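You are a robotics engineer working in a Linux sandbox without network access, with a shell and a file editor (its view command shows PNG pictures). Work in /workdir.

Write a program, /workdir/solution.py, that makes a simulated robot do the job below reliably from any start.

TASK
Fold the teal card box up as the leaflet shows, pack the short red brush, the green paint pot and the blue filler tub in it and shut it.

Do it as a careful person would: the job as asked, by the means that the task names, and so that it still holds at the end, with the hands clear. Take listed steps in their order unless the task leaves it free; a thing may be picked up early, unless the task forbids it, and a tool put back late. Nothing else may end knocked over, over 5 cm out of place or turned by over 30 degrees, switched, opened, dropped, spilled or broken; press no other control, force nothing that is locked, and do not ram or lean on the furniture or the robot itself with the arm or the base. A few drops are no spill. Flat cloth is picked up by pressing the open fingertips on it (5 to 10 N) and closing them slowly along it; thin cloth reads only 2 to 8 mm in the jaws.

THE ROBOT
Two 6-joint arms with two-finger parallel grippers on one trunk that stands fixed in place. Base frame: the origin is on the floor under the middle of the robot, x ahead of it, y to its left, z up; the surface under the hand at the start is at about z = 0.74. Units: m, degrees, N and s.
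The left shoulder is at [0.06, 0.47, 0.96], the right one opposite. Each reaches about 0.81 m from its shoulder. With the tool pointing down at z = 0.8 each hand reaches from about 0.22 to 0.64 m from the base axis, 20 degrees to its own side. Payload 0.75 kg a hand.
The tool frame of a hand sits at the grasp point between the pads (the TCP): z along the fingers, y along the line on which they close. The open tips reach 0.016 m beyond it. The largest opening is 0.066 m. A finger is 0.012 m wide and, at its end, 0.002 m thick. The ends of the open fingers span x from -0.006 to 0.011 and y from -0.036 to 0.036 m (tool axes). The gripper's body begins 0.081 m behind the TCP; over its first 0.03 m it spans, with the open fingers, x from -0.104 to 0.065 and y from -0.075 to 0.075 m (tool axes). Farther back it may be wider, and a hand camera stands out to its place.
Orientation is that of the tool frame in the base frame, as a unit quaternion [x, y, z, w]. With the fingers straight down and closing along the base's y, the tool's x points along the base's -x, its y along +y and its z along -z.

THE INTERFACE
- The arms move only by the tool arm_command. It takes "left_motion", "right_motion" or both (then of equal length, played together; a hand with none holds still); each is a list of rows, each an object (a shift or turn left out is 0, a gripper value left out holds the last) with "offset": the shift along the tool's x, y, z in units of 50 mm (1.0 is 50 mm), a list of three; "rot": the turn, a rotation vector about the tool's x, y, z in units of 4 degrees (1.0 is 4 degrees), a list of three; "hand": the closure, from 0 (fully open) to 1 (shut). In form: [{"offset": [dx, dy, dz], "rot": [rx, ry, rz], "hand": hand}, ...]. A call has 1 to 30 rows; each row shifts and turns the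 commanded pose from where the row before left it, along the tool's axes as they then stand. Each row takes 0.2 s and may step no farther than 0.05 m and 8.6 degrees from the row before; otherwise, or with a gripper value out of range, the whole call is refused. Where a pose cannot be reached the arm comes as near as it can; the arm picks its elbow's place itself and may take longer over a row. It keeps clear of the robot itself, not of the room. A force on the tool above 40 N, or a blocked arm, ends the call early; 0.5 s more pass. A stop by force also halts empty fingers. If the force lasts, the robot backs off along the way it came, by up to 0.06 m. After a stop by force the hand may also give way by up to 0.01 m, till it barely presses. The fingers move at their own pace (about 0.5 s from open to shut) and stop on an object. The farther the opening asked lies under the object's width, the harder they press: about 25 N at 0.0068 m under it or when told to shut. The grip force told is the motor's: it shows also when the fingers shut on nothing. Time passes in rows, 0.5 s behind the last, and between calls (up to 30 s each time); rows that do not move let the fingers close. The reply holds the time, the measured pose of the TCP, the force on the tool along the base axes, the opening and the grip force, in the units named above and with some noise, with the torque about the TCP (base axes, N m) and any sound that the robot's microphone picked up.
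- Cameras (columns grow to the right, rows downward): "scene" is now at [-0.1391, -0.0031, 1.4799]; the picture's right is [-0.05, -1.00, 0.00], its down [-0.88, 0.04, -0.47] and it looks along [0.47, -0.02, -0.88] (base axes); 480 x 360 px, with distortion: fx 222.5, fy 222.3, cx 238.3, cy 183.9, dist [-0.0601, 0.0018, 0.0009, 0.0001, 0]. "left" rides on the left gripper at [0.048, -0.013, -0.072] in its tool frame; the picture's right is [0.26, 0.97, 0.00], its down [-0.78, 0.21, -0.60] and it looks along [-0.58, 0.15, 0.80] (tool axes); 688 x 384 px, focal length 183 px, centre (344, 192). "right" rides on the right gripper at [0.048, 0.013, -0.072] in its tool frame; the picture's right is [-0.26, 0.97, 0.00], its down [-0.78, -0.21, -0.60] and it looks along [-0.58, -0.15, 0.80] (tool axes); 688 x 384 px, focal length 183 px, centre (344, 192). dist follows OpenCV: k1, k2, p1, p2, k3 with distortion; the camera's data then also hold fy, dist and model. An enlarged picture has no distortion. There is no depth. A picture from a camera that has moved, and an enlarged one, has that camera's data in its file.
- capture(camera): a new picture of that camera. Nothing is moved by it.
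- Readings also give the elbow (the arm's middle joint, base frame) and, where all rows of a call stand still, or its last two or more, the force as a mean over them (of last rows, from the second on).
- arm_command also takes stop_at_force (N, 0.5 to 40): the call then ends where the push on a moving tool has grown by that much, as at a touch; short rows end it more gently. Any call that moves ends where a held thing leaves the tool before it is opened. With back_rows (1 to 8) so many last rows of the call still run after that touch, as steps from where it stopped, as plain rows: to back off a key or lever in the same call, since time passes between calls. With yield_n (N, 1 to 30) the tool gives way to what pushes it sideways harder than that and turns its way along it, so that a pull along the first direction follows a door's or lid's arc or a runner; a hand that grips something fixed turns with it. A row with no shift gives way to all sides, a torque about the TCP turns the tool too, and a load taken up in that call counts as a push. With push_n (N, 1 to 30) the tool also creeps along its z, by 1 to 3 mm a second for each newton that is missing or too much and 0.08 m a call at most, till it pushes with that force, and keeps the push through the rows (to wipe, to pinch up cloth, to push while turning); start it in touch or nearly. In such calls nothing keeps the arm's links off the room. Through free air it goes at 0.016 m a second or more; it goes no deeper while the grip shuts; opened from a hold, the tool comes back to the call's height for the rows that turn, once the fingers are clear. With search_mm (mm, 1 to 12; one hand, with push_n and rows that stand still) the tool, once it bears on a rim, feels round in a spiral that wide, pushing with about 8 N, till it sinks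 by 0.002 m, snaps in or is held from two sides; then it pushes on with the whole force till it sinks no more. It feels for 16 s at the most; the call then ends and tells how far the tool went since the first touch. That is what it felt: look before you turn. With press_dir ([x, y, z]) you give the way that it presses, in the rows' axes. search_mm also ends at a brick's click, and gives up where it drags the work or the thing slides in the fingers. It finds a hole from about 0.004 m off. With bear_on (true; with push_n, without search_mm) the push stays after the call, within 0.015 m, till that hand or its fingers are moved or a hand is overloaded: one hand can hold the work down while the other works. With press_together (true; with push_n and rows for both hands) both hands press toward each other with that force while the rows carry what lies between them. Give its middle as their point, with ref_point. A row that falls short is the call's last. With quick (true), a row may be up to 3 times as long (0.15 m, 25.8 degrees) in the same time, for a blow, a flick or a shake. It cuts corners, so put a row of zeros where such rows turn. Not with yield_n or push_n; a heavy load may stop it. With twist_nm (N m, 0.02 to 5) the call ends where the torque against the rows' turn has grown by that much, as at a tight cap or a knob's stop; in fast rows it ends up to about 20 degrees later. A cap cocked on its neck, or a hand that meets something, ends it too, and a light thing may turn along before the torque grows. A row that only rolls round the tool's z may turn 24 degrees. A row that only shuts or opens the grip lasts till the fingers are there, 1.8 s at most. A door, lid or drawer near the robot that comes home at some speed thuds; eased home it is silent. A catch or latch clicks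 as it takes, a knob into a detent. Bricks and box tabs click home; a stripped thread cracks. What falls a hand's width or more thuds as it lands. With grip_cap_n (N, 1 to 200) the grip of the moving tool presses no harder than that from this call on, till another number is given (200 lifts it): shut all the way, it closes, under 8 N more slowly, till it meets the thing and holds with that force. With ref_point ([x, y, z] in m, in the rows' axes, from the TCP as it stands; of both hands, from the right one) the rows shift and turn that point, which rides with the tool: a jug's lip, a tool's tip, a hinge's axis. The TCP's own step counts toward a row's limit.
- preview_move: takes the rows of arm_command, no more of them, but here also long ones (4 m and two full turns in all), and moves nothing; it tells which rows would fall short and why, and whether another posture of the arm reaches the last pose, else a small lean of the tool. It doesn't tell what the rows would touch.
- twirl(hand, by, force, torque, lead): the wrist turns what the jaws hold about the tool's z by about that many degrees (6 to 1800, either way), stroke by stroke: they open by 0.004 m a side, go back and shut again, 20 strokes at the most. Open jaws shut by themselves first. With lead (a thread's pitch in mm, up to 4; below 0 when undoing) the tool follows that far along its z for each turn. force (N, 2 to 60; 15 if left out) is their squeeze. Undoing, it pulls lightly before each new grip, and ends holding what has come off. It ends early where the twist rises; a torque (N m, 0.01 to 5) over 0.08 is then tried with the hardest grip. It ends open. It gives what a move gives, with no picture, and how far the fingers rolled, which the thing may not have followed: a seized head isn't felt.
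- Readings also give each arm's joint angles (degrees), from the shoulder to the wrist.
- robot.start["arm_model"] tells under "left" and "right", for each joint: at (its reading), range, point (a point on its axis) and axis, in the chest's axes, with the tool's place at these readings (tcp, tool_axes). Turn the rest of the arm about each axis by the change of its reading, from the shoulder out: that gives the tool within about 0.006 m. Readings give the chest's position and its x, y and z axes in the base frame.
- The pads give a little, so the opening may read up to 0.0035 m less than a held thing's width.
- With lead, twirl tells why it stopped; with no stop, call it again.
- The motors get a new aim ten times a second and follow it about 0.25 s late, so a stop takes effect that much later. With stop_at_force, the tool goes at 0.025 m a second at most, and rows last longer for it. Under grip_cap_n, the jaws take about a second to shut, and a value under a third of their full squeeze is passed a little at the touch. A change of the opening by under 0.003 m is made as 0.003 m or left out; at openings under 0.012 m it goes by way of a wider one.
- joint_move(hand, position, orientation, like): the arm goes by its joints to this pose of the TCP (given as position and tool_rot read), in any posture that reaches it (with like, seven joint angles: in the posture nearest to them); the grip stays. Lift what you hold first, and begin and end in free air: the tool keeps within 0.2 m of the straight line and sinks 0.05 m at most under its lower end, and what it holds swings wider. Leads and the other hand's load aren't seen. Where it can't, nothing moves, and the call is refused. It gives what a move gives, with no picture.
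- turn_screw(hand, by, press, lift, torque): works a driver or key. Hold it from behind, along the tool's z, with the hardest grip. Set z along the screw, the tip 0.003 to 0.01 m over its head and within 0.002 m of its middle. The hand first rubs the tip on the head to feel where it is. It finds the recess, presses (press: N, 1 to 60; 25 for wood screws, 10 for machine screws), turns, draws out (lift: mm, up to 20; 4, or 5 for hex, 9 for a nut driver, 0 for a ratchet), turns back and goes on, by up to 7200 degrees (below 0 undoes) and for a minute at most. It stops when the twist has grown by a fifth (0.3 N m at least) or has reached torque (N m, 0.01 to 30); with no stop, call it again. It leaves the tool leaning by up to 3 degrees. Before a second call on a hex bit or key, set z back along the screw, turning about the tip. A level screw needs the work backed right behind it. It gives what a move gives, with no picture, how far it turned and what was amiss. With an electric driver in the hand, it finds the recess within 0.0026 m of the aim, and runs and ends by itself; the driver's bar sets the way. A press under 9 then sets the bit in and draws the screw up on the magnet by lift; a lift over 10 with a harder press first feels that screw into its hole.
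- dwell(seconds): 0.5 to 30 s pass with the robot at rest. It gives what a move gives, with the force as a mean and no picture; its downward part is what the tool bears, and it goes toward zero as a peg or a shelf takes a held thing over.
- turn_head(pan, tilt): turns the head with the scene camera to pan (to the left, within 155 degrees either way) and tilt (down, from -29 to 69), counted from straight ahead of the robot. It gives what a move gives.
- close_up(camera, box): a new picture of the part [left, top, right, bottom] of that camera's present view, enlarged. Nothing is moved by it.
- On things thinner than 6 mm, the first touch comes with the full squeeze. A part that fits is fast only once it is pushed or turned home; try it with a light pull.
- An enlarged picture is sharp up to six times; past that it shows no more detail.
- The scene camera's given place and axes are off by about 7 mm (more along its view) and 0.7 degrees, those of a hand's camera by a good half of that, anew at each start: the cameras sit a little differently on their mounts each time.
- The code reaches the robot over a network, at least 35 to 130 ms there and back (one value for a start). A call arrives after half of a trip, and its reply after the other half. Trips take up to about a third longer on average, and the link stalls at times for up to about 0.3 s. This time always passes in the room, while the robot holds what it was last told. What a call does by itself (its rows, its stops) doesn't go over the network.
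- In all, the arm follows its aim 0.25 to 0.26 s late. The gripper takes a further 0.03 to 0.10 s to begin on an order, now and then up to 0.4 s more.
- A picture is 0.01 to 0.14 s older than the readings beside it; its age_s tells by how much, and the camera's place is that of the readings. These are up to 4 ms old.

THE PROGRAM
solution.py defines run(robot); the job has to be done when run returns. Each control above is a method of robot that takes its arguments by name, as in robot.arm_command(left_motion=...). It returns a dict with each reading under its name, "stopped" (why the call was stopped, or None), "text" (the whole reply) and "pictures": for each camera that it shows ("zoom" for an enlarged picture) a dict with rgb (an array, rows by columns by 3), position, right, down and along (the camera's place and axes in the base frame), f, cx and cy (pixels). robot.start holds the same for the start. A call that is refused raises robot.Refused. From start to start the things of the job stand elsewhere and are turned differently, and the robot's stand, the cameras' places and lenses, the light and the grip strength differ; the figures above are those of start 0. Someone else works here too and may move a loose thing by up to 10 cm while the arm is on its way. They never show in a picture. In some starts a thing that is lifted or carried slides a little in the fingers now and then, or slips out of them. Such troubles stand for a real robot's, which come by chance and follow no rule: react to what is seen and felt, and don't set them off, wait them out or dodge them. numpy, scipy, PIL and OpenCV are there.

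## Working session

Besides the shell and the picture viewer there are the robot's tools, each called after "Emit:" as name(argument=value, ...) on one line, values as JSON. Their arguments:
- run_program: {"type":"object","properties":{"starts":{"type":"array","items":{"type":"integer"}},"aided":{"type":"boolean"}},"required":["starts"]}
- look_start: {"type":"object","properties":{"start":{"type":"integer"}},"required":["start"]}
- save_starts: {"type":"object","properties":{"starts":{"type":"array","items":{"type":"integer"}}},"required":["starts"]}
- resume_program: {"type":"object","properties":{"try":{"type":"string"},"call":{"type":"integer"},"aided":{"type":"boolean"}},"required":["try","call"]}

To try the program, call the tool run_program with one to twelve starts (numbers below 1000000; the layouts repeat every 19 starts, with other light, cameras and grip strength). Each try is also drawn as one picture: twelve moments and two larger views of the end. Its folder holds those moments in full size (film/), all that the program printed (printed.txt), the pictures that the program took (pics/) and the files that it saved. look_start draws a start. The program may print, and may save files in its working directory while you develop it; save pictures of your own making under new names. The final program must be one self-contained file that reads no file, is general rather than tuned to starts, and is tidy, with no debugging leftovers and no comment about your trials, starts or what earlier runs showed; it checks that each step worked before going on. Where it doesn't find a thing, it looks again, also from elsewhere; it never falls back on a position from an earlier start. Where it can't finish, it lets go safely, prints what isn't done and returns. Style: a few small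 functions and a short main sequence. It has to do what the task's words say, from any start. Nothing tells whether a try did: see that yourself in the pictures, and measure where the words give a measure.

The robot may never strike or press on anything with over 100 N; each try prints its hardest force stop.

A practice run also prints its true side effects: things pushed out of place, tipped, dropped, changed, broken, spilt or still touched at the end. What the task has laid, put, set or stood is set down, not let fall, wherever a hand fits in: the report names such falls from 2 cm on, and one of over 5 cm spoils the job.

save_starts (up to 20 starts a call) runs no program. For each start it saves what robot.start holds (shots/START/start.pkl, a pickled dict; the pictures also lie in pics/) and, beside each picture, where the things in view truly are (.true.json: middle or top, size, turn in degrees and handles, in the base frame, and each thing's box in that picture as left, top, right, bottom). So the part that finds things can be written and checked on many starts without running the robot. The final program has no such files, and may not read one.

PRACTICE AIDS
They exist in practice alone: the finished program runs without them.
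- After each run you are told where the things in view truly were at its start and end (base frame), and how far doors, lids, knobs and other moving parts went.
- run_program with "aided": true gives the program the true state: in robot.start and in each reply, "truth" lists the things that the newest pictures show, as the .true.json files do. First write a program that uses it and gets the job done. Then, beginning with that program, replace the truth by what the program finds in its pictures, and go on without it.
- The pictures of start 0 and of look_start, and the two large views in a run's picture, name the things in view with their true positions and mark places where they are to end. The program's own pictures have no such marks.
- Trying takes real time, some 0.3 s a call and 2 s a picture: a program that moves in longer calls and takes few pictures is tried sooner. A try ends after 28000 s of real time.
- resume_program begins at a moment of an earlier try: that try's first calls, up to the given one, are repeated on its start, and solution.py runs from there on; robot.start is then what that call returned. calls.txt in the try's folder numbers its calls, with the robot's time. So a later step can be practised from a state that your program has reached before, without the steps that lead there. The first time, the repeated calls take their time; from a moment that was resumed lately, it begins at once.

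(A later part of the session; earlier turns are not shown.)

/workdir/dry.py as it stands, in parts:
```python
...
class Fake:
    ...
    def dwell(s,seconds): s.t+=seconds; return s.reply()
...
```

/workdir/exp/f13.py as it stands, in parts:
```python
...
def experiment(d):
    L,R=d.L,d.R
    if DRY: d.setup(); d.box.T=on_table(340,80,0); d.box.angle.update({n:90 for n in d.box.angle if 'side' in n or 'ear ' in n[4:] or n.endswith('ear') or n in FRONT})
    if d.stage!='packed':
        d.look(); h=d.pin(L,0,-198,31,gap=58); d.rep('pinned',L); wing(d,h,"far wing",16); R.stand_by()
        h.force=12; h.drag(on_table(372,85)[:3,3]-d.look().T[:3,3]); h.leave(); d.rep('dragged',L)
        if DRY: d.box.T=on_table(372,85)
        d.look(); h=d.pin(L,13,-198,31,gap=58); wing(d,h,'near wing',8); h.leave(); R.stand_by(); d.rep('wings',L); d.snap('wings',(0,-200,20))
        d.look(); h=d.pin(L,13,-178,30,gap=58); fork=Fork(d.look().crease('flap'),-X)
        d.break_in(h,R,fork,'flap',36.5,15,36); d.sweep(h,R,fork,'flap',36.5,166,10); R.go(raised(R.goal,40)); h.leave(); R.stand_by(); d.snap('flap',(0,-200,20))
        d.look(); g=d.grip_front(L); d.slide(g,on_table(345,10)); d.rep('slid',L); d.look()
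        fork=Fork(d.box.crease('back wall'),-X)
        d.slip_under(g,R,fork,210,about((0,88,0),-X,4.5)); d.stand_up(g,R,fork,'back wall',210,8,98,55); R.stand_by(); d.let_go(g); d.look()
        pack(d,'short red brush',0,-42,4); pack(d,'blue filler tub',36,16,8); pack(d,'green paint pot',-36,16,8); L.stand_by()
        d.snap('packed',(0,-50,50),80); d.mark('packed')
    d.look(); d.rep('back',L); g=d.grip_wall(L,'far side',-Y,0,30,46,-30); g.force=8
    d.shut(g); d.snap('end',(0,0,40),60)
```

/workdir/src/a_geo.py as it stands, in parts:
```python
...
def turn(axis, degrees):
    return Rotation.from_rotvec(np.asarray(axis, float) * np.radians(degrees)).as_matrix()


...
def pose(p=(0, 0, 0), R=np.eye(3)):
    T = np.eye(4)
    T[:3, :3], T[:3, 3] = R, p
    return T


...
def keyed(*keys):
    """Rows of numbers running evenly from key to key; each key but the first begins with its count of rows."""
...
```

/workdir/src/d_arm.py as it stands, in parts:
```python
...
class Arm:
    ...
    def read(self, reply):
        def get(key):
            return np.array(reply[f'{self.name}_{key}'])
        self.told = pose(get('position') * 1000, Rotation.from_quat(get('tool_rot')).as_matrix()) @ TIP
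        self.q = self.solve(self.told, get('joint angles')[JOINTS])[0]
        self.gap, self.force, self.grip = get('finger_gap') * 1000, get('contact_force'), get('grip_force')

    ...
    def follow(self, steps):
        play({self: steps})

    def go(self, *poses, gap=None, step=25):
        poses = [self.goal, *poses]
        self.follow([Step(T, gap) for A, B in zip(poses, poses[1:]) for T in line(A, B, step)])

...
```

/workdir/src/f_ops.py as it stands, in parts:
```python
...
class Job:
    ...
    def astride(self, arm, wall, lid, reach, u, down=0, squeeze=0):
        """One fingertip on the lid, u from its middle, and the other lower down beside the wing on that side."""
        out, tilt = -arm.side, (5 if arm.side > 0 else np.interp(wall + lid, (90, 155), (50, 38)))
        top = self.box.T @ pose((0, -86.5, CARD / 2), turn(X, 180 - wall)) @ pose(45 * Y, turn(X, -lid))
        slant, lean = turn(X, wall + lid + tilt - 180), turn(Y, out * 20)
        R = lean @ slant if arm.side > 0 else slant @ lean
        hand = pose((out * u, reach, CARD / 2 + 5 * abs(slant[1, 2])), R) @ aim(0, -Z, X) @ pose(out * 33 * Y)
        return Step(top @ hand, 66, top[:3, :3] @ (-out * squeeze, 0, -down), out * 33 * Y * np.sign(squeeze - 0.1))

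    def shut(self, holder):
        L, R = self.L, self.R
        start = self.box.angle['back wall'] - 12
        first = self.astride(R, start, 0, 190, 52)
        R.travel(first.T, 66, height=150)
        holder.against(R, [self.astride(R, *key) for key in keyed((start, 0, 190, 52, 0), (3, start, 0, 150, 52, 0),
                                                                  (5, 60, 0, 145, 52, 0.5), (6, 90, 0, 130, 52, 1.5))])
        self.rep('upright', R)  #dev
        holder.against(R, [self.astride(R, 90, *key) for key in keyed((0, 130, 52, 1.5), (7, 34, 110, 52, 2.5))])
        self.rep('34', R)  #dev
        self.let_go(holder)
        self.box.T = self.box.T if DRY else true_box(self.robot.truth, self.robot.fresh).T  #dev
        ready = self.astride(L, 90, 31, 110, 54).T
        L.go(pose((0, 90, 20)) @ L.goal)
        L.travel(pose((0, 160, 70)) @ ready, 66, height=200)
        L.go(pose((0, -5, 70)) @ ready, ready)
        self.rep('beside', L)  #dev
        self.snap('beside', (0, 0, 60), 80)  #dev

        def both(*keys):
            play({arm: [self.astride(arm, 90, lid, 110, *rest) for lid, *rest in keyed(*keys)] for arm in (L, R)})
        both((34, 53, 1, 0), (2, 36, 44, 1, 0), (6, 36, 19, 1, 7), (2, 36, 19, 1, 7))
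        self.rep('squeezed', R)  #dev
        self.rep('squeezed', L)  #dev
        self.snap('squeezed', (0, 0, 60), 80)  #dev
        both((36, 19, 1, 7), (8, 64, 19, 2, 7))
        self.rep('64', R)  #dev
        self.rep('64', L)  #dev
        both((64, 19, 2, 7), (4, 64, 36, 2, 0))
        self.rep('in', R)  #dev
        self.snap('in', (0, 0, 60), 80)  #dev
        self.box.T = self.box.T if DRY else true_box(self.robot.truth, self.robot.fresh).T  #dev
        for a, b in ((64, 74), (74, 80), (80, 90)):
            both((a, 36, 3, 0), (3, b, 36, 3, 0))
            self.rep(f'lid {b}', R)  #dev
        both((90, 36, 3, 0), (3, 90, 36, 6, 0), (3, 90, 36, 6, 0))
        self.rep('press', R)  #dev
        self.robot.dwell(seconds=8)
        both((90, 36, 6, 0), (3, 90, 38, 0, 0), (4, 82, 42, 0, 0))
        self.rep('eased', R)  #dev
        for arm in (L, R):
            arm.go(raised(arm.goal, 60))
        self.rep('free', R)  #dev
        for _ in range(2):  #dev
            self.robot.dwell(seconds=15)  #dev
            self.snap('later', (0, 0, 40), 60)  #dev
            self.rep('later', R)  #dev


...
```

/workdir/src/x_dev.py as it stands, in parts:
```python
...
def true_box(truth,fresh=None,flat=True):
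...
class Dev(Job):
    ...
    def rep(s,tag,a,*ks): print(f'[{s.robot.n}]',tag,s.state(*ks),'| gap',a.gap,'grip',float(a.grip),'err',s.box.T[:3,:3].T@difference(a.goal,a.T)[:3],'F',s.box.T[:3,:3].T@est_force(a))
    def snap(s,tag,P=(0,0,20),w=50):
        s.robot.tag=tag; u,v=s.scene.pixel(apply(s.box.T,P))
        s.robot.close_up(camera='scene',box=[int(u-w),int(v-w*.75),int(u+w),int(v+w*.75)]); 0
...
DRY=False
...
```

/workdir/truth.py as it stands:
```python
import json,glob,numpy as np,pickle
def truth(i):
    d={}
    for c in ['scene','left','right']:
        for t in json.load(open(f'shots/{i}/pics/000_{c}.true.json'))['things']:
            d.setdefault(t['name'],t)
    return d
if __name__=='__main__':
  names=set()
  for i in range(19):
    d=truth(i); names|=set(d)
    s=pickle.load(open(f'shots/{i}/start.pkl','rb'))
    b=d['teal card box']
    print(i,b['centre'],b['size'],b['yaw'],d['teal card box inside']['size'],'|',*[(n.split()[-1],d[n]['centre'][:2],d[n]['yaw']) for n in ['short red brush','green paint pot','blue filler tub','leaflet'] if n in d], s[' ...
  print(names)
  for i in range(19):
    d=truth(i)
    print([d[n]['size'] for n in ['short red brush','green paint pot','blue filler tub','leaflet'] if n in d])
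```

Emit:
resume_program(try="039_start0", call=276, aided=true)

```text
start 0: the program ran to its end; ended at 698 s after 18 calls; force stops 1, the hardest at 40 N; side effects: kit box right dust is still touched; picture: runs/040_start0/film.png
truly, at the start (base frame, m): teal card box middle [0.324, -0.05, 0.741], turned -160.0 degrees; short red brush middle [0.38, 0.311, 0.748], turned -38.0 degrees; teal card box inside top [0.325, -0.051, 0.743], turned -160.0 degrees; green paint pot middle [0.413, 0.16, 0.757], turned 0.0 degrees; blue filler tub middle [0.491, 0.271, 0.754], turned 42.0 degrees; teal card box left front ear middle [0.388, 0.093, 0.742], turned to -0.0 degrees (shut 90.0, open 0.0); teal card box inner wall middle [0.269, 0.101, 0.742], turned to -0.0 degrees (shut 90.0, open 0.0); teal card box wall top middle [0.278, 0.077, 0.742], turned to -0.0 degrees (shut 90.0, open 0.0); teal card box right side middle [0.222, -0.087, 0.741], turned to 0.0 degrees (shut 90.0, open 0.0); leaflet middle [0.644, 0.089, 0.873], turned -90.0 degrees; teal card box front wall middle [0.287, 0.053, 0.742], turned to 0.0 degrees (shut 90.0, open 0.0); teal card box back wall middle [0.362, -0.152, 0.741], turned to 0.0 degrees (shut 90.0, open 0.0); teal card box right front ear middle [0.183, 0.018, 0.742], turned to 0.0 degrees (shut 90.0, open 0.0); teal card box right back ear middle [0.259, -0.189, 0.741], turned to 0.0 degrees (shut 90.0, open 0.0); teal card box left side middle [0.427, -0.012, 0.741], turned to 0.0 degrees (shut 90.0, open 0.0); teal card box left back ear middle [0.464, -0.114, 0.742], turned to 0.0 degrees (shut 90.0, open 0.0)
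truly, at the end (base frame, m): teal card box middle [0.376, 0.07, 0.743], turned 174.0 degrees; short red brush middle [0.37, 0.033, 0.753], turned -3.0 degrees; teal card box inside top [0.375, 0.069, 0.745], turned 174.0 degrees; green paint pot middle [0.339, 0.09, 0.761], turned -5.0 degrees; blue filler tub middle [0.413, 0.083, 0.76], turned 37.0 degrees; teal card box right lid wing middle [0.275, 0.077, 0.806], turned to 9.0 degrees (shut 90.0, open 0.0); teal card box left lid wing middle [0.457, 0.063, 0.797], turned to 87.6 degrees (shut 90.0, open 0.0); teal card box left side middle [0.461, 0.062, 0.768], turned to 89.9 degrees (shut 90.0, open 0.0); teal card box lid middle [0.373, 0.064, 0.811], turned to 72.3 degrees (shut 90.0, open 0.0); teal card box right side middle [0.288, 0.079, 0.764], turned to 88.0 degrees (shut 90.0, open 0.0); teal card box right back ear middle [0.303, 0.008, 0.765], turned to 123.0 degrees (shut 90.0, open 0.0); teal card box left back ear middle [0.434, -0.004, 0.767], turned to 126.5 degrees (shut 90.0, open 0.0); teal card box lid flap middle [0.381, 0.143, 0.815], turned to 102.7 degrees (shut 90.0, open 0.0); teal card box left front ear middle [0.441, 0.148, 0.767], turned to 89.6 degrees (shut 90.0, open 0.0); teal card box wall top middle [0.383, 0.153, 0.789], turned to 75.7 degrees (shut 90.0, open 0.0); teal card box inner wall middle [0.383, 0.15, 0.768], turned to 103.1 degrees (shut 90.0, open 0.0)
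truly, parts that move: teal card box left front ear turns from 90 (shut) to 0 (open) degrees: -0 at the start, -0 to 89.6 on the way, 89.6 at the end; teal card box inner wall turns from 90 (shut) to 0 (open) degrees: -0 at the start, -0 to 103.1 on the way, 103.1 at the end; teal card box wall top turns from 90 (shut) to 0 (open) degrees: -0 at the start, -0 to 80.9 on the way, 75.7 at the end; teal card box right side turns from 90 (shut) to 0 (open) degrees: 0 at the start, 0 to 90 on the way, 88 at the end; teal card box front wall turns from 90 (shut) to 0 (open) degrees: 0 at the start, 0 to 90.5 on the way, 89.4 at the end; teal card box back wall turns from 90 (shut) to 0 (open) degrees: 0 at the start, -1.5 to 92.1 on the way, 91.9 at the end; teal card box right front ear turns from 90 (shut) to 0 (open) degrees: 0 at the start, 0 to 0 on the way, 0 at the end; teal card box right back ear turns from 90 (shut) to 0 (open) degrees: 0 at the start, 0 to 126.5 on the way, 123 at the end
```

```bash
cd /workdir; cat > o <<'E'
#!/bin/bash
cat $(ls -d runs/${1}* | tail -1)/out.txt | sed -E 's/ (F|fS|fF|nS|nF|fB|nB)=(89|90|88)\??//g; s/ T=8[01]\?? I=(98|99|100)\??//' | cut -c1-190
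E
./o; ./v last 3 0.6 beside squeezed in later end
```

```text
[276] back box [346.9   8.6  -0.2] [-0.1 -0.   0.6] B=40 FL=103 fW=59 nW=47 | gap 54.7 grip 0.0 err [ 1.3  1.3 -1.4] F [-4.5  2.3  7.4]
[278] gripped box [346.8   8.5  -0.2] [-0.1 -0.1  0.5] | gap 2.0 grip 25.4 err [ 0.9 -0.6 -0.5] F [-3.5  4.2  3.4]
[280] upright box [346.6   8.5  -0. ] [-0.1  0.1  0.4] B=88 L=6 FL=103 fW=59 nW=47 | gap 66.1 grip 0.1 err [-3.2  5.4  3.1] F [-2.3 -3.4  3. ]
[281] 34 box [346.6   8.4  -0.2] [-0.1 -0.   0.4] B=91 L=35 FL=103 fW=59 nW=47 | gap 66.1 grip 0.1 err [-2.8  4.3  3.3] F [-0.3 -0.1 -0.8]
[286] beside box [346.4   8.9  -0.1] [-0.1 -0.   0.8] B=91 L=36 FL=103 fW=59 nW=47 | gap 65.9 grip 0.0 err [ 2.5 -0.   0.6] F [-1.3  1.9  0.4]
[288] squeezed box [349.8  16.8  -0.1] [-0.   0.  -1.3] B=90 L=38 FL=103 fW=103 nW=71 | gap 66.1 grip 0.0 err [1.4 1.7 1.6] F [-7.3  0.7 -1. ]
[288] squeezed box [349.8  16.8  -0.1] [-0.   0.  -1.3] B=90 L=38 FL=103 fW=103 nW=71 | gap 66.1 grip 0.5 err [-5.3  0.5  0.8] F [ 7.9  0.7 -6.9]
[290] 64 box [362.8  36.1  -0.1] [-0.1  0.  -1.3] B=91 L=44 FL=103 fB=99 fW=107 nB=100 nW=64 | gap 66.1 grip 0.4 err [12.1  0.7 26.6] F [ -1.6  13.4 -18. ]
[290] 64 box [362.8  36.1  -0.1] [-0.1  0.  -1.3] B=91 L=44 FL=103 fB=99 fW=107 nB=100 nW=64 | gap 66.1 grip 0.2 err [ 2.  -8.2 14.8] F [ 4.9  7.2 -7.4]
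[291] in box [363.9  42.7  -0.1] [-0.1  0.  -2.1] B=91 L=45 FL=103 fB=108 fW=106 nB=109 nW=58 | gap 66.1 grip 0.2 err [-2.6  8.4 23.3] F [  7.9  11.1 -15. ]
[293] lid 74 box [375.1  70.5  -0.1] [-0.1  0.  -5.6] T=77 I=102 B=92 L=60 FL=103 fB=132 fW=94 nB=126 nW=28 | gap 66.1 grip 0.1 err [-4.4  6.6 15.6] F [ 2.5  3.  -6.8]
STOPPED 294 stopped in row 4 (right hand): the force on the tool passed its limit at 40 N (the readings are from after the stop); the commanded pose is now the measured one
TEXT 294 stopped in row 4 (right hand): the force on the tool passed its limit at 40 N (the readings are from after the stop); the commanded pose is now the measured one
back (most recent call last):
  File "solution.py", line 833, in run
    try: experiment(d)
         ~~~~~~~~~~^^^
  File "solution.py", line 870, in experiment
    d.shut(g); d.snap('end',(0,0,40),60)
    ~~~~~~^^^
  File "solution.py", line 738, in shut
    both((a, 36, 3, 0), (3, b, 36, 3, 0))
    ~~~~^^^^^^^^^^^^^^^^^^^^^^^^^^^^^^^^^
  File "solution.py", line 725, in both
    play({arm: [self.astride(arm, 90, lid, 110, *rest) for lid, *rest in keyed(*keys)] for arm in (L, R)})
    ~~~~^^^^^^^^^^^^^^^^^^^^^^^^^^^^^^^^^^^^^^^^^^^^^^^^^^^^^^^^^^^^^^^^^^^^^^^^^^^^^^^^^^^^^^^^^^^^^^^^^^
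  File "solution.py", line 466, in play
    raise Trouble(f'a move fell short: {stop or "out of reach"}')
<run_path>.Trouble: a move fell short: stopped in row 4 (right hand): the force on the tool passed its limit at 40 N (the readings are from after the stop); the commanded pose is now the mea

runs/040_start0 3
```

View /workdir/pics/m.png

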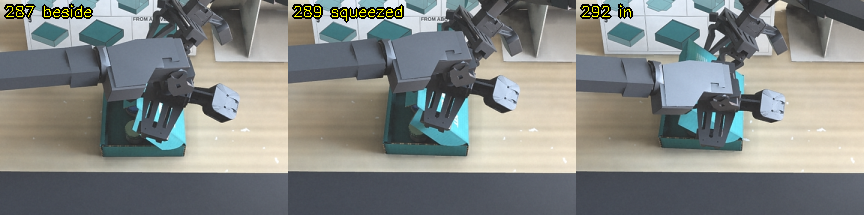

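```bash
cd /workdir && python3 - <<'E'
s=open('src/f_ops.py').read()
s=s.replace("turn(Y, out * 20)","turn(Y, out * 22)").replace("(5 if arm.side > 0","(0 if arm.side > 0")
i=s.index("        both((34, 53, 1, 0)"); j=s.index("        self.rep('in', R)")
s=s[:i]+'''        both((34, 53, 1, 0), (2, 35, 44, 1, 0), (8, 39, 17, 1, 12), (2, 39, 17, 1, 12))
        self.rep('squeezed', R)  #dev
        self.rep('squeezed', L)  #dev
        self.snap('squeezed', (0, 0, 60), 80)  #dev
        if not DRY and true_box(self.robot.truth).angle['near wing'] < 85: return  #dev
        self.box.T = self.box.T if DRY else true_box(self.robot.truth, self.robot.fresh).T  #dev
        both((39, 17, 1, 12), (8, 64, 17, 2, 10))
        self.rep('64', R)  #dev
        self.rep('64', L)  #dev
        both((64, 17, 2, 10), (5, 64, 36, 2, 0))
'''+s[j:]
open('src/f_ops.py','w').write(s)
E
./mk f13 && ./dry.py 0 | sed -n '/mark packed/,$p' | cut -c1-170 | tail -16; ./mk f13 039 packed
```

```text
== mark packed t 267.3
  !! right travel:375/shut:709 maxx=56 q [ 5. 36. 95. 49. 81. 62.]
  !! left shut:710 maxx=56 q [ 39.  42.  86.  39.  38. 101.]
  !! right both:725/shut:726 hands=27 q [39. 45. 68. 51. 69. 99.]
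  !! right both:725/shut:732 hands=24 q [ 42.  54.  57.  47.  69. 107.]
  !! right both:725/shut:740 reach=22 q [ 41.  60.  47.  45.  72. 109.]
  !! right both:725/shut:740 reach=21 q [ 42.  62.  46.  46.  71. 109.]
  !! right both:725/shut:740 platform=4 reach=19 q [ 42.  64.  45.  46.  70. 108.]
  !! right both:725/shut:742 platform=4 reach=19 q [ 42.  64.  45.  46.  70. 108.]
  !! right both:725/shut:745 platform=4 reach=16 q [ 41.  64.  43.  45.  73. 110.]
  !! right go:365/shut:748 reach=13 q [ 41.  59.  41.  44.  77. 114.]
 time 360
039_start0 call 276
```

Emit:
resume_program(try="039_start0", call=276, aided=true)

```text
start 0: the program ran to its end; ended at 699 s after 18 calls; force stops 0; side effects: kit box lid is still touched; picture: runs/041_start0/film.png
truly, at the start (base frame, m): teal card box middle [0.324, -0.05, 0.741], turned -160.0 degrees; short red brush middle [0.38, 0.311, 0.748], turned -38.0 degrees; teal card box inside top [0.325, -0.051, 0.743], turned -160.0 degrees; green paint pot middle [0.413, 0.16, 0.757], turned 0.0 degrees; blue filler tub middle [0.491, 0.271, 0.754], turned 42.0 degrees; teal card box left front ear middle [0.388, 0.093, 0.742], turned to -0.0 degrees (shut 90.0, open 0.0); teal card box inner wall middle [0.269, 0.101, 0.742], turned to -0.0 degrees (shut 90.0, open 0.0); teal card box wall top middle [0.278, 0.077, 0.742], turned to -0.0 degrees (shut 90.0, open 0.0); teal card box right side middle [0.222, -0.087, 0.741], turned to 0.0 degrees (shut 90.0, open 0.0); leaflet middle [0.644, 0.089, 0.873], turned -90.0 degrees; teal card box front wall middle [0.287, 0.053, 0.742], turned to 0.0 degrees (shut 90.0, open 0.0); teal card box back wall middle [0.362, -0.152, 0.741], turned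 to 0.0 degrees (shut 90.0, open 0.0); teal card box right front ear middle [0.183, 0.018, 0.742], turned to 0.0 degrees (shut 90.0, open 0.0); teal card box right back ear middle [0.259, -0.189, 0.741], turned to 0.0 degrees (shut 90.0, open 0.0); teal card box left side middle [0.427, -0.012, 0.741], turned to 0.0 degrees (shut 90.0, open 0.0); teal card box left back ear middle [0.464, -0.114, 0.742], turned to 0.0 degrees (shut 90.0, open 0.0)
truly, at the end (base frame, m): teal card box middle [0.355, 0.04, 0.741], turned 180.0 degrees; short red brush middle [0.353, -0.003, 0.751], turned 0.0 degrees; teal card box inside top [0.355, 0.038, 0.743], turned 180.0 degrees; green paint pot middle [0.318, 0.059, 0.76], turned 0.0 degrees; blue filler tub middle [0.392, 0.057, 0.757], turned 42.0 degrees; teal card box left lid wing middle [0.438, 0.04, 0.781], turned to 87.7 degrees (shut 90.0, open 0.0); teal card box right lid wing middle [0.273, 0.041, 0.781], turned to 87.6 degrees (shut 90.0, open 0.0); teal card box left side middle [0.442, 0.04, 0.764], turned to 90.1 degrees (shut 90.0, open 0.0); teal card box right side middle [0.269, 0.041, 0.764], turned to 89.9 degrees (shut 90.0, open 0.0); teal card box lid middle [0.355, 0.035, 0.798], turned to 81.5 degrees (shut 90.0, open 0.0); teal card box lid flap middle [0.356, 0.114, 0.791], turned to 102.6 degrees (shut 90.0, open 0.0); teal card box left back ear middle [0.416, -0.043, 0.764], turned to 90.0 degrees (shut 90.0, open 0.0); teal card box wall top middle [0.356, 0.124, 0.787], turned to 80.8 degrees (shut 90.0, open 0.0); teal card box inner wall middle [0.356, 0.12, 0.765], turned to 98.1 degrees (shut 90.0, open 0.0); teal card box front wall middle [0.356, 0.127, 0.764], turned to 89.4 degrees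 (shut 90.0, open 0.0); teal card box back wall middle [0.355, -0.046, 0.764], turned to 90.6 degrees (shut 90.0, open 0.0)
truly, parts that move: teal card box left front ear turns from 90 (shut) to 0 (open) degrees: -0 at the start, -0 to -0 on the way, -0 at the end; teal card box inner wall turns from 90 (shut) to 0 (open) degrees: -0 at the start, -0 to 98.2 on the way, 98.1 at the end; teal card box wall top turns from 90 (shut) to 0 (open) degrees: -0 at the start, -0 to 80.8 on the way, 80.8 at the end; teal card box right side turns from 90 (shut) to 0 (open) degrees: 0 at the start, 0 to 90 on the way, 89.9 at the end; teal card box front wall turns from 90 (shut) to 0 (open) degrees: 0 at the start, 0 to 89.4 on the way, 89.4 at the end; teal card box back wall turns from 90 (shut) to 0 (open) degrees: 0 at the start, 0 to 90.6 on the way, 90.6 at the end; teal card box right front ear turns from 90 (shut) to 0 (open) degrees: 0 at the start, 0 to 0 on the way, 0 at the end; teal card box right back ear turns from 90 (shut) to 0 (open) degrees: 0 at the start, 0 to 0 on the way, 0 at the end
```

```bash
cd /workdir; ./o | tail -n +5
```

```text
[286] beside box [346.2   8.8  -0.2] [-0.1 -0.   0.7] B=91 L=36 FL=103 fW=59 nW=47 | gap 65.9 grip 0.0 err [ 1.8 -0.1 -0.8] F [-1.7  2.9 -0.3]
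[288] squeezed box [351.2  20.1  -0.1] [-0.  -0.1 -1.3] B=90 L=37 FL=103 fW=116 nW=114 | gap 66.1 grip 0.0 err [0.9 0.9 3.7] F [-13.2  -0.4  -0.6]
[288] squeezed box [351.2  20.1  -0.1] [-0.  -0.1 -1.3] B=90 L=37 FL=103 fW=116 nW=114 | gap 66.1 grip 0.4 err [ 5.1  4.2 -0.1] F [11.4 -1.3 -9.3]
[290] 64 box [355.6  28.4  -0.1] [ 0.  -0.2 -1.7] B=90 L=64 FL=103 fW=117 nW=116 | gap 66.1 grip 0.4 err [-0.5 -0.7 -0.9] F [-11.8  -1.5  -1. ]
[290] 64 box [355.6  28.4  -0.1] [ 0.  -0.2 -1.7] B=90 L=64 FL=103 fW=117 nW=116 | gap 66.1 grip 0.2 err [ 7.7  4.1 -0.2] F [ 5.3  4.5 -2. ]
[291] in box [355.   30.8  -0.2] [-0.1 -0.1 -0. ] B=90 L=63 FL=103 fW=88 nW=88 | gap 66.1 grip 0.0 err [-1.8 -0.4 -2.1] F [ 0.7  1.2 -0.4]
[293] lid 74 box [354.6  39.3  -0.2] [-0.1 -0.  -0.3] B=91 L=75 FL=103 fW=88 nW=88 | gap 66.1 grip 0.0 err [-2.8 -0.2 -2.9] F [ 1.3  1.8 -2.2]
[294] lid 80 box [355.5  40.3  -0.2] [-0.1 -0.1 -0.3] B=91 L=82 FL=103 fW=88 nW=88 | gap 66.1 grip 0.1 err [-1.3  0.  -3.1] F [ 2.2  3.  -0.7]
 d.shut(g); d.snap('end',(0,0,40),60)
    ~~~~~~^^^
  File "solution.py", line 740, in shut
    both((a, 36, 3, 0), (3, b, 36, 3, 0))
    ~~~~^^^^^^^^^^^^^^^^^^^^^^^^^^^^^^^^^
  File "solution.py", line 725, in both
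    play({arm: [self.astride(arm, 90, lid, 110, *rest) for lid, *rest in keyed(*keys)] for arm in (L, R)})
    ~~~~^^^^^^^^^^^^^^^^^^^^^^^^^^^^^^^^^^^^^^^^^^^^^^^^^^^^^^^^^^^^^^^^^^^^^^^^^^^^^^^^^^^^^^^^^^^^^^^^^^
  File "solution.py", line 442, in play
    plan = [[(arm.command_for(step), step.gap) for arm, step in zip(arms, steps)] for steps in zip(*paths.values())]
              ~~~~~~~~~~~~~~~^^^^^^
  File "solution.py", line 342, in command_for
    q = self.joints_for(step.T, self.aimed)
  File "solution.py", line 305, in joints_for
    raise Trouble(f'the {self.name} hand cannot reach {T[:3, 3].round()}')
<run_path>.Trouble: the right hand cannot reach [422.  61. 787.]
```

```bash
cd /workdir && python3 - <<'E'
s=open('src/f_ops.py').read()
s=s.replace("(7, 34, 110, 52, 2.5)","(7, 34, 100, 52, 2.5)").replace("astride(L, 90, 31, 110, 54)","astride(L, 90, 31, 100, 54)").replace("astride(arm, 90, lid, 110,","astride(arm, 90, lid, 100,")
s=s.replace("(0 if arm.side > 0","(-4 if arm.side > 0").replace("pose((0, -5, 70)) @ ready","pose((0, -5, 60)) @ ready").replace("pose((0, 160, 70)) @ ready","pose((0, 160, 60)) @ ready")
s=s.replace("(8, 39, 17, 1, 12), (2, 39, 17, 1, 12))","(8, 38, 18, 1, 11), (1, 38, 18, 1, 11))").replace("both((39, 17, 1, 12), (8, 64, 17, 2, 10))","both((38, 18, 1, 11), (6, 62, 18, 2, 9))").replace("both((64, 17, 2, 10), (5, 64, 36, 2, 0))","both((62, 18, 2, 9), (4, 64, 36, 2, 0))")
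open('src/f_ops.py','w').write(s)
E
sed -i "s/g.force=8\$/d.slide(g,on_table(345,-15)); g.force=8/" exp/f13.py; tail -2 exp/f13.py
./mk f13 && ./dry.py 0 | sed -n '/mark packed/,$p' | cut -c1-170 | tail -16; ./mk f13 039 packed
```

```text
    d.look(); d.rep('back',L); g=d.grip_wall(L,'far side',-Y,0,30,46,-30); d.slide(g,on_table(345,-15)); g.force=8
    d.shut(g); d.snap('end',(0,0,40),60)
== mark packed t 267.3
  !! right travel:375/shut:709 maxx=56 q [ 2. 36. 96. 47. 83. 61.]
  !! left shut:710 maxx=56 q [ 42.  45.  81.  36.  39. 106.]
  !! right both:725/shut:726 hands=29 body-box=9lid q [36. 42. 76. 52. 68. 94.]
  !! right both:725/shut:732 hands=25 q [ 39.  49.  67.  48.  67. 100.]
  !! right both:725/shut:740 platform=3 q [ 39.  58.  57.  47.  68. 101.]
  !! right both:725/shut:742 platform=3 q [ 39.  58.  57.  47.  68. 101.]
  !! right both:725/shut:745 platform=3 q [ 39.  58.  56.  47.  70. 103.]
 time 361
039_start0 call 276
```

Emit:
resume_program(try="039_start0", call=276, aided=true)

```text
start 0: the program ran to its end; ended at 701 s after 20 calls; force stops 0; side effects: kit box lid is still touched; picture: runs/042_start0/film.png
truly, at the start (base frame, m): teal card box middle [0.324, -0.05, 0.741], turned -160.0 degrees; short red brush middle [0.38, 0.311, 0.748], turned -38.0 degrees; teal card box inside top [0.325, -0.051, 0.743], turned -160.0 degrees; green paint pot middle [0.413, 0.16, 0.757], turned 0.0 degrees; blue filler tub middle [0.491, 0.271, 0.754], turned 42.0 degrees; teal card box left front ear middle [0.388, 0.093, 0.742], turned to -0.0 degrees (shut 90.0, open 0.0); teal card box inner wall middle [0.269, 0.101, 0.742], turned to -0.0 degrees (shut 90.0, open 0.0); teal card box wall top middle [0.278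, 0.077, 0.742], turned to -0.0 degrees (shut 90.0, open 0.0); teal card box right side middle [0.222, -0.087, 0.741], turned to 0.0 degrees (shut 90.0, open 0.0); leaflet middle [0.644, 0.089, 0.873], turned -90.0 degrees; teal card box front wall middle [0.287, 0.053, 0.742], turned to 0.0 degrees (shut 90.0, open 0.0); teal card box back wall middle [0.362, -0.152, 0.741], turned to 0.0 degrees (shut 90.0, open 0.0); teal card box right front ear middle [0.183, 0.018, 0.742], turned to 0.0 degrees (shut 90.0, open 0.0); teal card box right back ear middle [0.259, -0.189, 0.741], turned to 0.0 degrees (shut 90.0, open 0.0); teal card box left side middle [0.427, -0.012, 0.741], turned to 0.0 degrees (shut 90.0, open 0.0); teal card box left back ear middle [0.464, -0.114, 0.742], turned to 0.0 degrees (shut 90.0, open 0.0)
truly, at the end (base frame, m): teal card box middle [0.35, 0.007, 0.741], turned -179.0 degrees; short red brush middle [0.349, -0.036, 0.751], turned 1.0 degrees; teal card box inside top [0.35, 0.005, 0.743], turned -179.0 degrees; green paint pot middle [0.312, 0.026, 0.76], turned 1.0 degrees; blue filler tub middle [0.387, 0.025, 0.757], turned 43.0 degrees; teal card box left lid wing middle [0.433, 0.006, 0.766], turned to 87.6 degrees (shut 90.0, open 0.0); teal card box left side middle [0.437, 0.008, 0.764], turned to 89.7 degrees (shut 90.0, open 0.0); teal card box right lid wing middle [0.267, 0.004, 0.766], turned to 87.6 degrees (shut 90.0, open 0.0); teal card box right side middle [0.263, 0.006, 0.764], turned to 89.8 degrees (shut 90.0, open 0.0); teal card box lid middle [0.35, 0.002, 0.783], turned to 91.7 degrees (shut 90.0, open 0.0); teal card box left back ear middle [0.412, -0.075, 0.764], turned to 90.1 degrees (shut 90.0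, open 0.0); teal card box lid flap middle [0.349, 0.079, 0.763], turned to 102.5 degrees (shut 90.0, open 0.0); teal card box wall top middle [0.349, 0.09, 0.787], turned to 80.9 degrees (shut 90.0, open 0.0); teal card box inner wall middle [0.349, 0.087, 0.765], turned to 98.1 degrees (shut 90.0, open 0.0); teal card box front wall middle [0.349, 0.094, 0.764], turned to 89.4 degrees (shut 90.0, open 0.0); teal card box back wall middle [0.351, -0.079, 0.764], turned to 90.6 degrees (shut 90.0, open 0.0)
truly, parts that move: teal card box left front ear turns from 90 (shut) to 0 (open) degrees: -0 at the start, -0 to -0 on the way, -0 at the end; teal card box inner wall turns from 90 (shut) to 0 (open) degrees: -0 at the start, -0 to 98.2 on the way, 98.1 at the end; teal card box wall top turns from 90 (shut) to 0 (open) degrees: -0 at the start, -0 to 80.9 on the way, 80.9 at the end; teal card box right side turns from 90 (shut) to 0 (open) degrees: 0 at the start, 0 to 90 on the way, 89.8 at the end; teal card box front wall turns from 90 (shut) to 0 (open) degrees: 0 at the start, 0 to 89.4 on the way, 89.4 at the end; teal card box back wall turns from 90 (shut) to 0 (open) degrees: 0 at the start, 0 to 90.6 on the way, 90.6 at the end; teal card box right front ear turns from 90 (shut) to 0 (open) degrees: 0 at the start, 0 to 0 on the way, 0 at the end; teal card box right back ear turns from 90 (shut) to 0 (open) degrees: 0 at the start, 0 to 90 on the way, 90 at the end
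```

```bash
cd /workdir; ./o | tail -n +5;  ./v last 3 0.6 squeezed in end
```

```text
[287] beside box [345.2 -13.1  -0.2] [-0.1 -0.1  0. ] B=91 L=36 FL=103 fW=59 nW=47 | gap 65.9 grip 0.1 err [0.7 1.6 0.5] F [-3.5  6.9  3.4]
[289] squeezed box [350.7  -6.9  -0.2] [-0.1 -0.1 -0.8] B=90 L=37 FL=103 fW=116 nW=115 | gap 66.1 grip 0.0 err [-0.   2.2  3.1] F [-13.4  -2.9   2.4]
[289] squeezed box [350.7  -6.9  -0.2] [-0.1 -0.1 -0.8] B=90 L=37 FL=103 fW=116 nW=115 | gap 66.1 grip 0.0 err [ 7.7  4.2 -0.2] F [ 7.1  4.1 -2.8]
[291] 64 box [355.5  -2.5  -0.1] [-0.1 -0.1 -0.4] B=90 L=61 FL=103 fW=115 nW=115 | gap 66.1 grip 0.1 err [-1.1  0.2 -0.6] F [-10.5  -1.4   0.6]
[291] 64 box [355.5  -2.5  -0.1] [-0.1 -0.1 -0.4] B=90 L=61 FL=103 fW=115 nW=115 | gap 66.1 grip 0.2 err [9.5 5.  0.6] F [ 5.8  1.7 -5.4]
[292] in box [350.6   0.4  -0.1] [-0.1  0.   1. ] B=90 L=64 FL=103 fW=87 nW=88 | gap 66.1 grip 0.0 err [-2.7  0.6 -0.9] F [ 1.3  1.6 -1.3]
[294] lid 74 box [349.8   6.1  -0.2] [-0.1 -0.   0.6] B=91 L=75 FL=103 fW=88 nW=88 | gap 66.1 grip 0.1 err [-2.  -0.2 -2.7] F [-1.8 -2.7  2.1]
[295] lid 80 box [349.8   6.2  -0.2] [-0.1 -0.   0.6] B=91 L=82 FL=103 fW=88 nW=88 | gap 66.1 grip 0.0 err [-2.  -0.2 -2.9] F [ 1.7  2.1 -2.3]
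TEXT 296 left hand out of reach, approached as far as the arm can: row 4 (row 4: the arm would meet the robot's body; short by 0.006 m and 1.0 degrees)
Traceback (most recent call last):
  File "solution.py", line 835, in run
    try: experiment(d)
         ~~~~~~~~~~^^^
  File "solution.py", line 872, in experiment
    d.shut(g); d.snap('end',(0,0,40),60)
    ~~~~~~^^^
  File "solution.py", line 740, in shut
    both((a, 36, 3, 0), (3, b, 36, 3, 0))
    ~~~~^^^^^^^^^^^^^^^^^^^^^^^^^^^^^^^^^
  File "solution.py", line 725, in both
    play({arm: [self.astride(arm, 90, lid, 100, *rest) for lid, *rest in keyed(*keys)] for arm in (L, R)})
    ~~~~^^^^^^^^^^^^^^^^^^^^^^^^^^^^^^^^^^^^^^^^^^^^^^^^^^^^^^^^^^^^^^^^^^^^^^^^^^^^^^^^^^^^^^^^^^^^^^^^^^
  File "solution.py", line 466, in play
    raise Trouble(f'a move fell short: {stop or "out of reach"}')
<run_path>.Trouble: a move fell short: out of reach

runs/042_start0 3
```

View /workdir/pics/m.png

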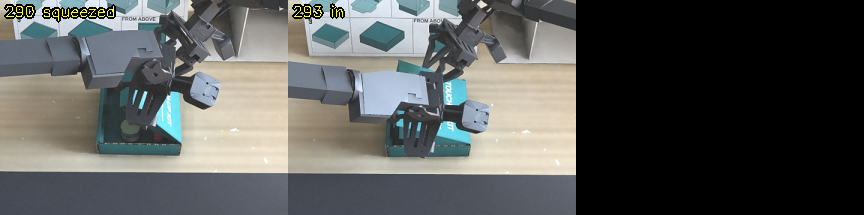

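```bash
cd /workdir && python3 - <<'E'
s=open('src/f_ops.py').read()
i=s.index("        for a, b in ((64, 74)"); j=s.index("        self.rep('free', R)")
s=s[:i]+'''        L.go(pose((-10, 0, 70)) @ L.goal, pose((-10, 160, 90)) @ L.goal)

        def press(*keys):
            R.follow([self.astride(R, 90, lid, 100, *rest) for lid, *rest in keyed(*keys)])
        for a, b in ((64, 74), (74, 80), (80, 90)):
            press((a, 36, 4), (3, b, 36, 4))
            self.rep(f'lid {b}', R)  #dev
        self.robot.dwell(seconds=8)
        self.rep('held', R)  #dev
        press((90, 36, 4), (3, 90, 38, 0), (4, 82, 42, 0))
        self.rep('eased', R)  #dev
        R.go(pose((0, -60, 60)) @ R.goal)
'''+s[j:]
open('src/f_ops.py','w').write(s)
E
./mk f13 && ./dry.py 0 | sed -n '/mark packed/,$p' | cut -c1-170 | tail -16; ./mk f13 039 packed
```

```text
== mark packed t 267.3
  !! right travel:375/shut:709 maxx=56 q [ 2. 36. 96. 47. 83. 61.]
  !! left shut:710 maxx=56 q [ 42.  45.  81.  36.  39. 106.]
  !! right both:725/shut:726 hands=29 body-box=9lid q [36. 42. 76. 52. 68. 94.]
  !! right both:725/shut:732 hands=25 q [ 39.  49.  67.  48.  67. 100.]
 time 361
039_start0 call 276
```

Emit:
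resume_program(try="039_start0", call=276, aided=true)

```text
start 0: the program ran to its end; ended at 747 s after 29 calls; force stops 0; side effects: none; picture: runs/043_start0/film.png
truly, at the start (base frame, m): teal card box middle [0.324, -0.05, 0.741], turned -160.0 degrees; short red brush middle [0.38, 0.311, 0.748], turned -38.0 degrees; teal card box inside top [0.325, -0.051, 0.743], turned -160.0 degrees; green paint pot middle [0.413, 0.16, 0.757], turned 0.0 degrees; blue filler tub middle [0.491, 0.271, 0.754], turned 42.0 degrees; teal card box left front ear middle [0.388, 0.093, 0.742], turned to -0.0 degrees (shut 90.0, open 0.0); teal card box inner wall middle [0.269, 0.101, 0.742], turned to -0.0 degrees (shut 90.0, open 0.0); teal card box wall top middle [0.278, 0.077, 0.742], turned to -0.0 degrees (shut 90.0, open 0.0); teal card box right side middle [0.222, -0.087, 0.741], turned to 0.0 degrees (shut 90.0, open 0.0); leaflet middle [0.644, 0.089, 0.873], turned -90.0 degrees; teal card box front wall middle [0.287, 0.053, 0.742], turned to 0.0 degrees (shut 90.0, open 0.0); teal card box back wall middle [0.362, -0.152, 0.741], turned to 0.0 degrees (shut 90.0, open 0.0); teal card box right front ear middle [0.183, 0.018, 0.742], turned to 0.0 degrees (shut 90.0, open 0.0); teal card box right back ear middle [0.259, -0.189, 0.741], turned to 0.0 degrees (shut 90.0, open 0.0); teal card box left side middle [0.427, -0.012, 0.741], turned to 0.0 degrees (shut 90.0, open 0.0); teal card box left back ear middle [0.464, -0.114, 0.742], turned to 0.0 degrees (shut 90.0, open 0.0)
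truly, at the end (base frame, m): teal card box middle [0.353, 0.013, 0.741], turned -178.0 degrees; short red brush middle [0.352, -0.031, 0.751], turned 2.0 degrees; teal card box inside top [0.353, 0.011, 0.743], turned -178.0 degrees; green paint pot middle [0.315, 0.03, 0.76], turned 2.0 degrees; blue filler tub middle [0.389, 0.031, 0.757], turned 44.0 degrees; teal card box left back ear middle [0.417, -0.069, 0.764], turned to 90.1 degrees (shut 90.0, open 0.0); teal card box left lid wing middle [0.436, 0.013, 0.765], turned to 87.6 degrees (shut 90.0, open 0.0); teal card box left side middle [0.439, 0.015, 0.764], turned to 89.9 degrees (shut 90.0, open 0.0); teal card box lid middle [0.353, 0.008, 0.783], turned to 92.1 degrees (shut 90.0, open 0.0); teal card box back wall middle [0.356, -0.074, 0.764], turned to 90.5 degrees (shut 90.0, open 0.0); teal card box wall top middle [0.35, 0.096, 0.787], turned to 80.8 degrees (shut 90.0, open 0.0); teal card box lid flap middle [0.351, 0.084, 0.761], turned to 102.5 degrees (shut 90.0, open 0.0); teal card box inner wall middle [0.35, 0.092, 0.765], turned to 98.1 degrees (shut 90.0, open 0.0); teal card box front wall middle [0.35, 0.099, 0.764], turned to 89.4 degrees (shut 90.0, open 0.0); teal card box right lid wing middle [0.27, 0.008, 0.765], turned to 87.6 degrees (shut 90.0, open 0.0); teal card box right side middle [0.266, 0.01, 0.764], turned to 89.8 degrees (shut 90.0, open 0.0)
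truly, parts that move: teal card box left front ear turns from 90 (shut) to 0 (open) degrees: -0 at the start, -0 to -0 on the way, -0 at the end; teal card box inner wall turns from 90 (shut) to 0 (open) degrees: -0 at the start, -0 to 98.2 on the way, 98.1 at the end; teal card box wall top turns from 90 (shut) to 0 (open) degrees: -0 at the start, -0 to 80.8 on the way, 80.8 at the end; teal card box right side turns from 90 (shut) to 0 (open) degrees: 0 at the start, 0 to 90 on the way, 89.8 at the end; teal card box front wall turns from 90 (shut) to 0 (open) degrees: 0 at the start, 0 to 89.4 on the way, 89.4 at the end; teal card box back wall turns from 90 (shut) to 0 (open) degrees: 0 at the start, 0 to 90.6 on the way, 90.5 at the end; teal card box right front ear turns from 90 (shut) to 0 (open) degrees: 0 at the start, 0 to 0 on the way, 0 at the end; teal card box right back ear turns from 90 (shut) to 0 (open) degrees: 0 at the start, 0 to 90.1 on the way, 90.1 at the end
```

```bash
cd /workdir; ./o | tail -n +6;  ./v last 2 0.8 later
```

```text
[289] squeezed box [351.4  -4.8  -0.2] [-0.1  0.  -1.5] B=90 L=36 FL=103 fW=116 nW=114 | gap 66.1 grip 0.2 err [0.  2.2 2.7] F [-11.5  -0.2  -0.6]
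[289] squeezed box [351.4  -4.8  -0.2] [-0.1  0.  -1.5] B=90 L=36 FL=103 fW=116 nW=114 | gap 66.1 grip 0.1 err [ 8.   4.5 -0.2] F [ 7.1  3.9 -2.8]
[291] 64 box [356.8   2.1  -0.1] [-0.1 -0.1 -1.4] B=91 L=60 FL=103 fW=118 nW=114 | gap 66.1 grip 0.1 err [-1.3  0.5  0.5] F [-10.9  -2.1  -0. ]
[291] 64 box [356.8   2.1  -0.1] [-0.1 -0.1 -1.4] B=91 L=60 FL=103 fW=118 nW=114 | gap 66.1 grip 0.1 err [9.3 5.3 2.1] F [ 6.8 -0.1 -5.1]
[292] in box [352.1   4.5  -0.1] [-0.1 -0.   0.2] B=90 L=63 FL=103 fW=88 nW=88 | gap 66.1 grip 0.0 err [-2.8 -0.2 -1. ] F [ 2.   2.7 -1.7]
[295] lid 74 box [352.4  11.3  -0.2] [-0.1 -0.1  1.7] B=91 L=74 FL=103 fW=88 nW=88 | gap 66.1 grip 0.1 err [-0.7 -1.3 -2.3] F [-0.5 -0.2 -0.3]
[296] lid 80 box [352.6  12.3  -0.2] [-0.1 -0.1  1.7] B=91 L=81 FL=103 fW=88 nW=88 | gap 66.1 grip 0.0 err [-0.4 -0.4 -3. ] F [ 2.4  3.5 -2.9]
[297] lid 90 box [352.6  12.3  -0.2] [-0.1 -0.1  1.7] B=91 L=92 FL=102 fW=88 nW=88 | gap 66.1 grip 0.1 err [-0.1 -1.3 -2.1] F [ 1.4  1.8 -3.1]
[298] held box [352.8  12.4  -0.2] [-0.1 -0.   1.9] B=91 L=92 FL=102 fW=88 nW=88 | gap 66.1 grip 0.1 err [-0.1 -1.3 -2.1] F [ 1.4  1.8 -3.1]
[299] eased box [352.8  12.4  -0.2] [-0.1 -0.   1.9] B=90 L=92 FL=102 fW=88 nW=88 | gap 66.1 grip 0.1 err [-0.3  0.6  1.3] F [-1.7 -2.5  1.6]
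[300] free box [352.8  12.4  -0.2] [-0.1 -0.   1.9] B=90 L=92 FL=102 fW=88 nW=88 | gap 66.1 grip 0.0 err [ 1.7  0.5 -0.3] F [ 0.7  1.2 -1.3]
[302] later box [352.8  12.4  -0.2] [-0.1 -0.   1.9] B=90 L=92 FL=102 fW=88 nW=88 | gap 66.1 grip 0.0 err [ 1.7  0.5 -0.3] F [ 0.7  1.2 -1.3]
[304] later box [352.8  12.4  -0.2] [-0.1 -0.   1.9] B=90 L=92 FL=102 fW=88 nW=88 | gap 66.1 grip 0.0 err [ 1.7  0.5 -0.3] F [ 0.7  1.2 -1.3]
runs/043_start0 2
```

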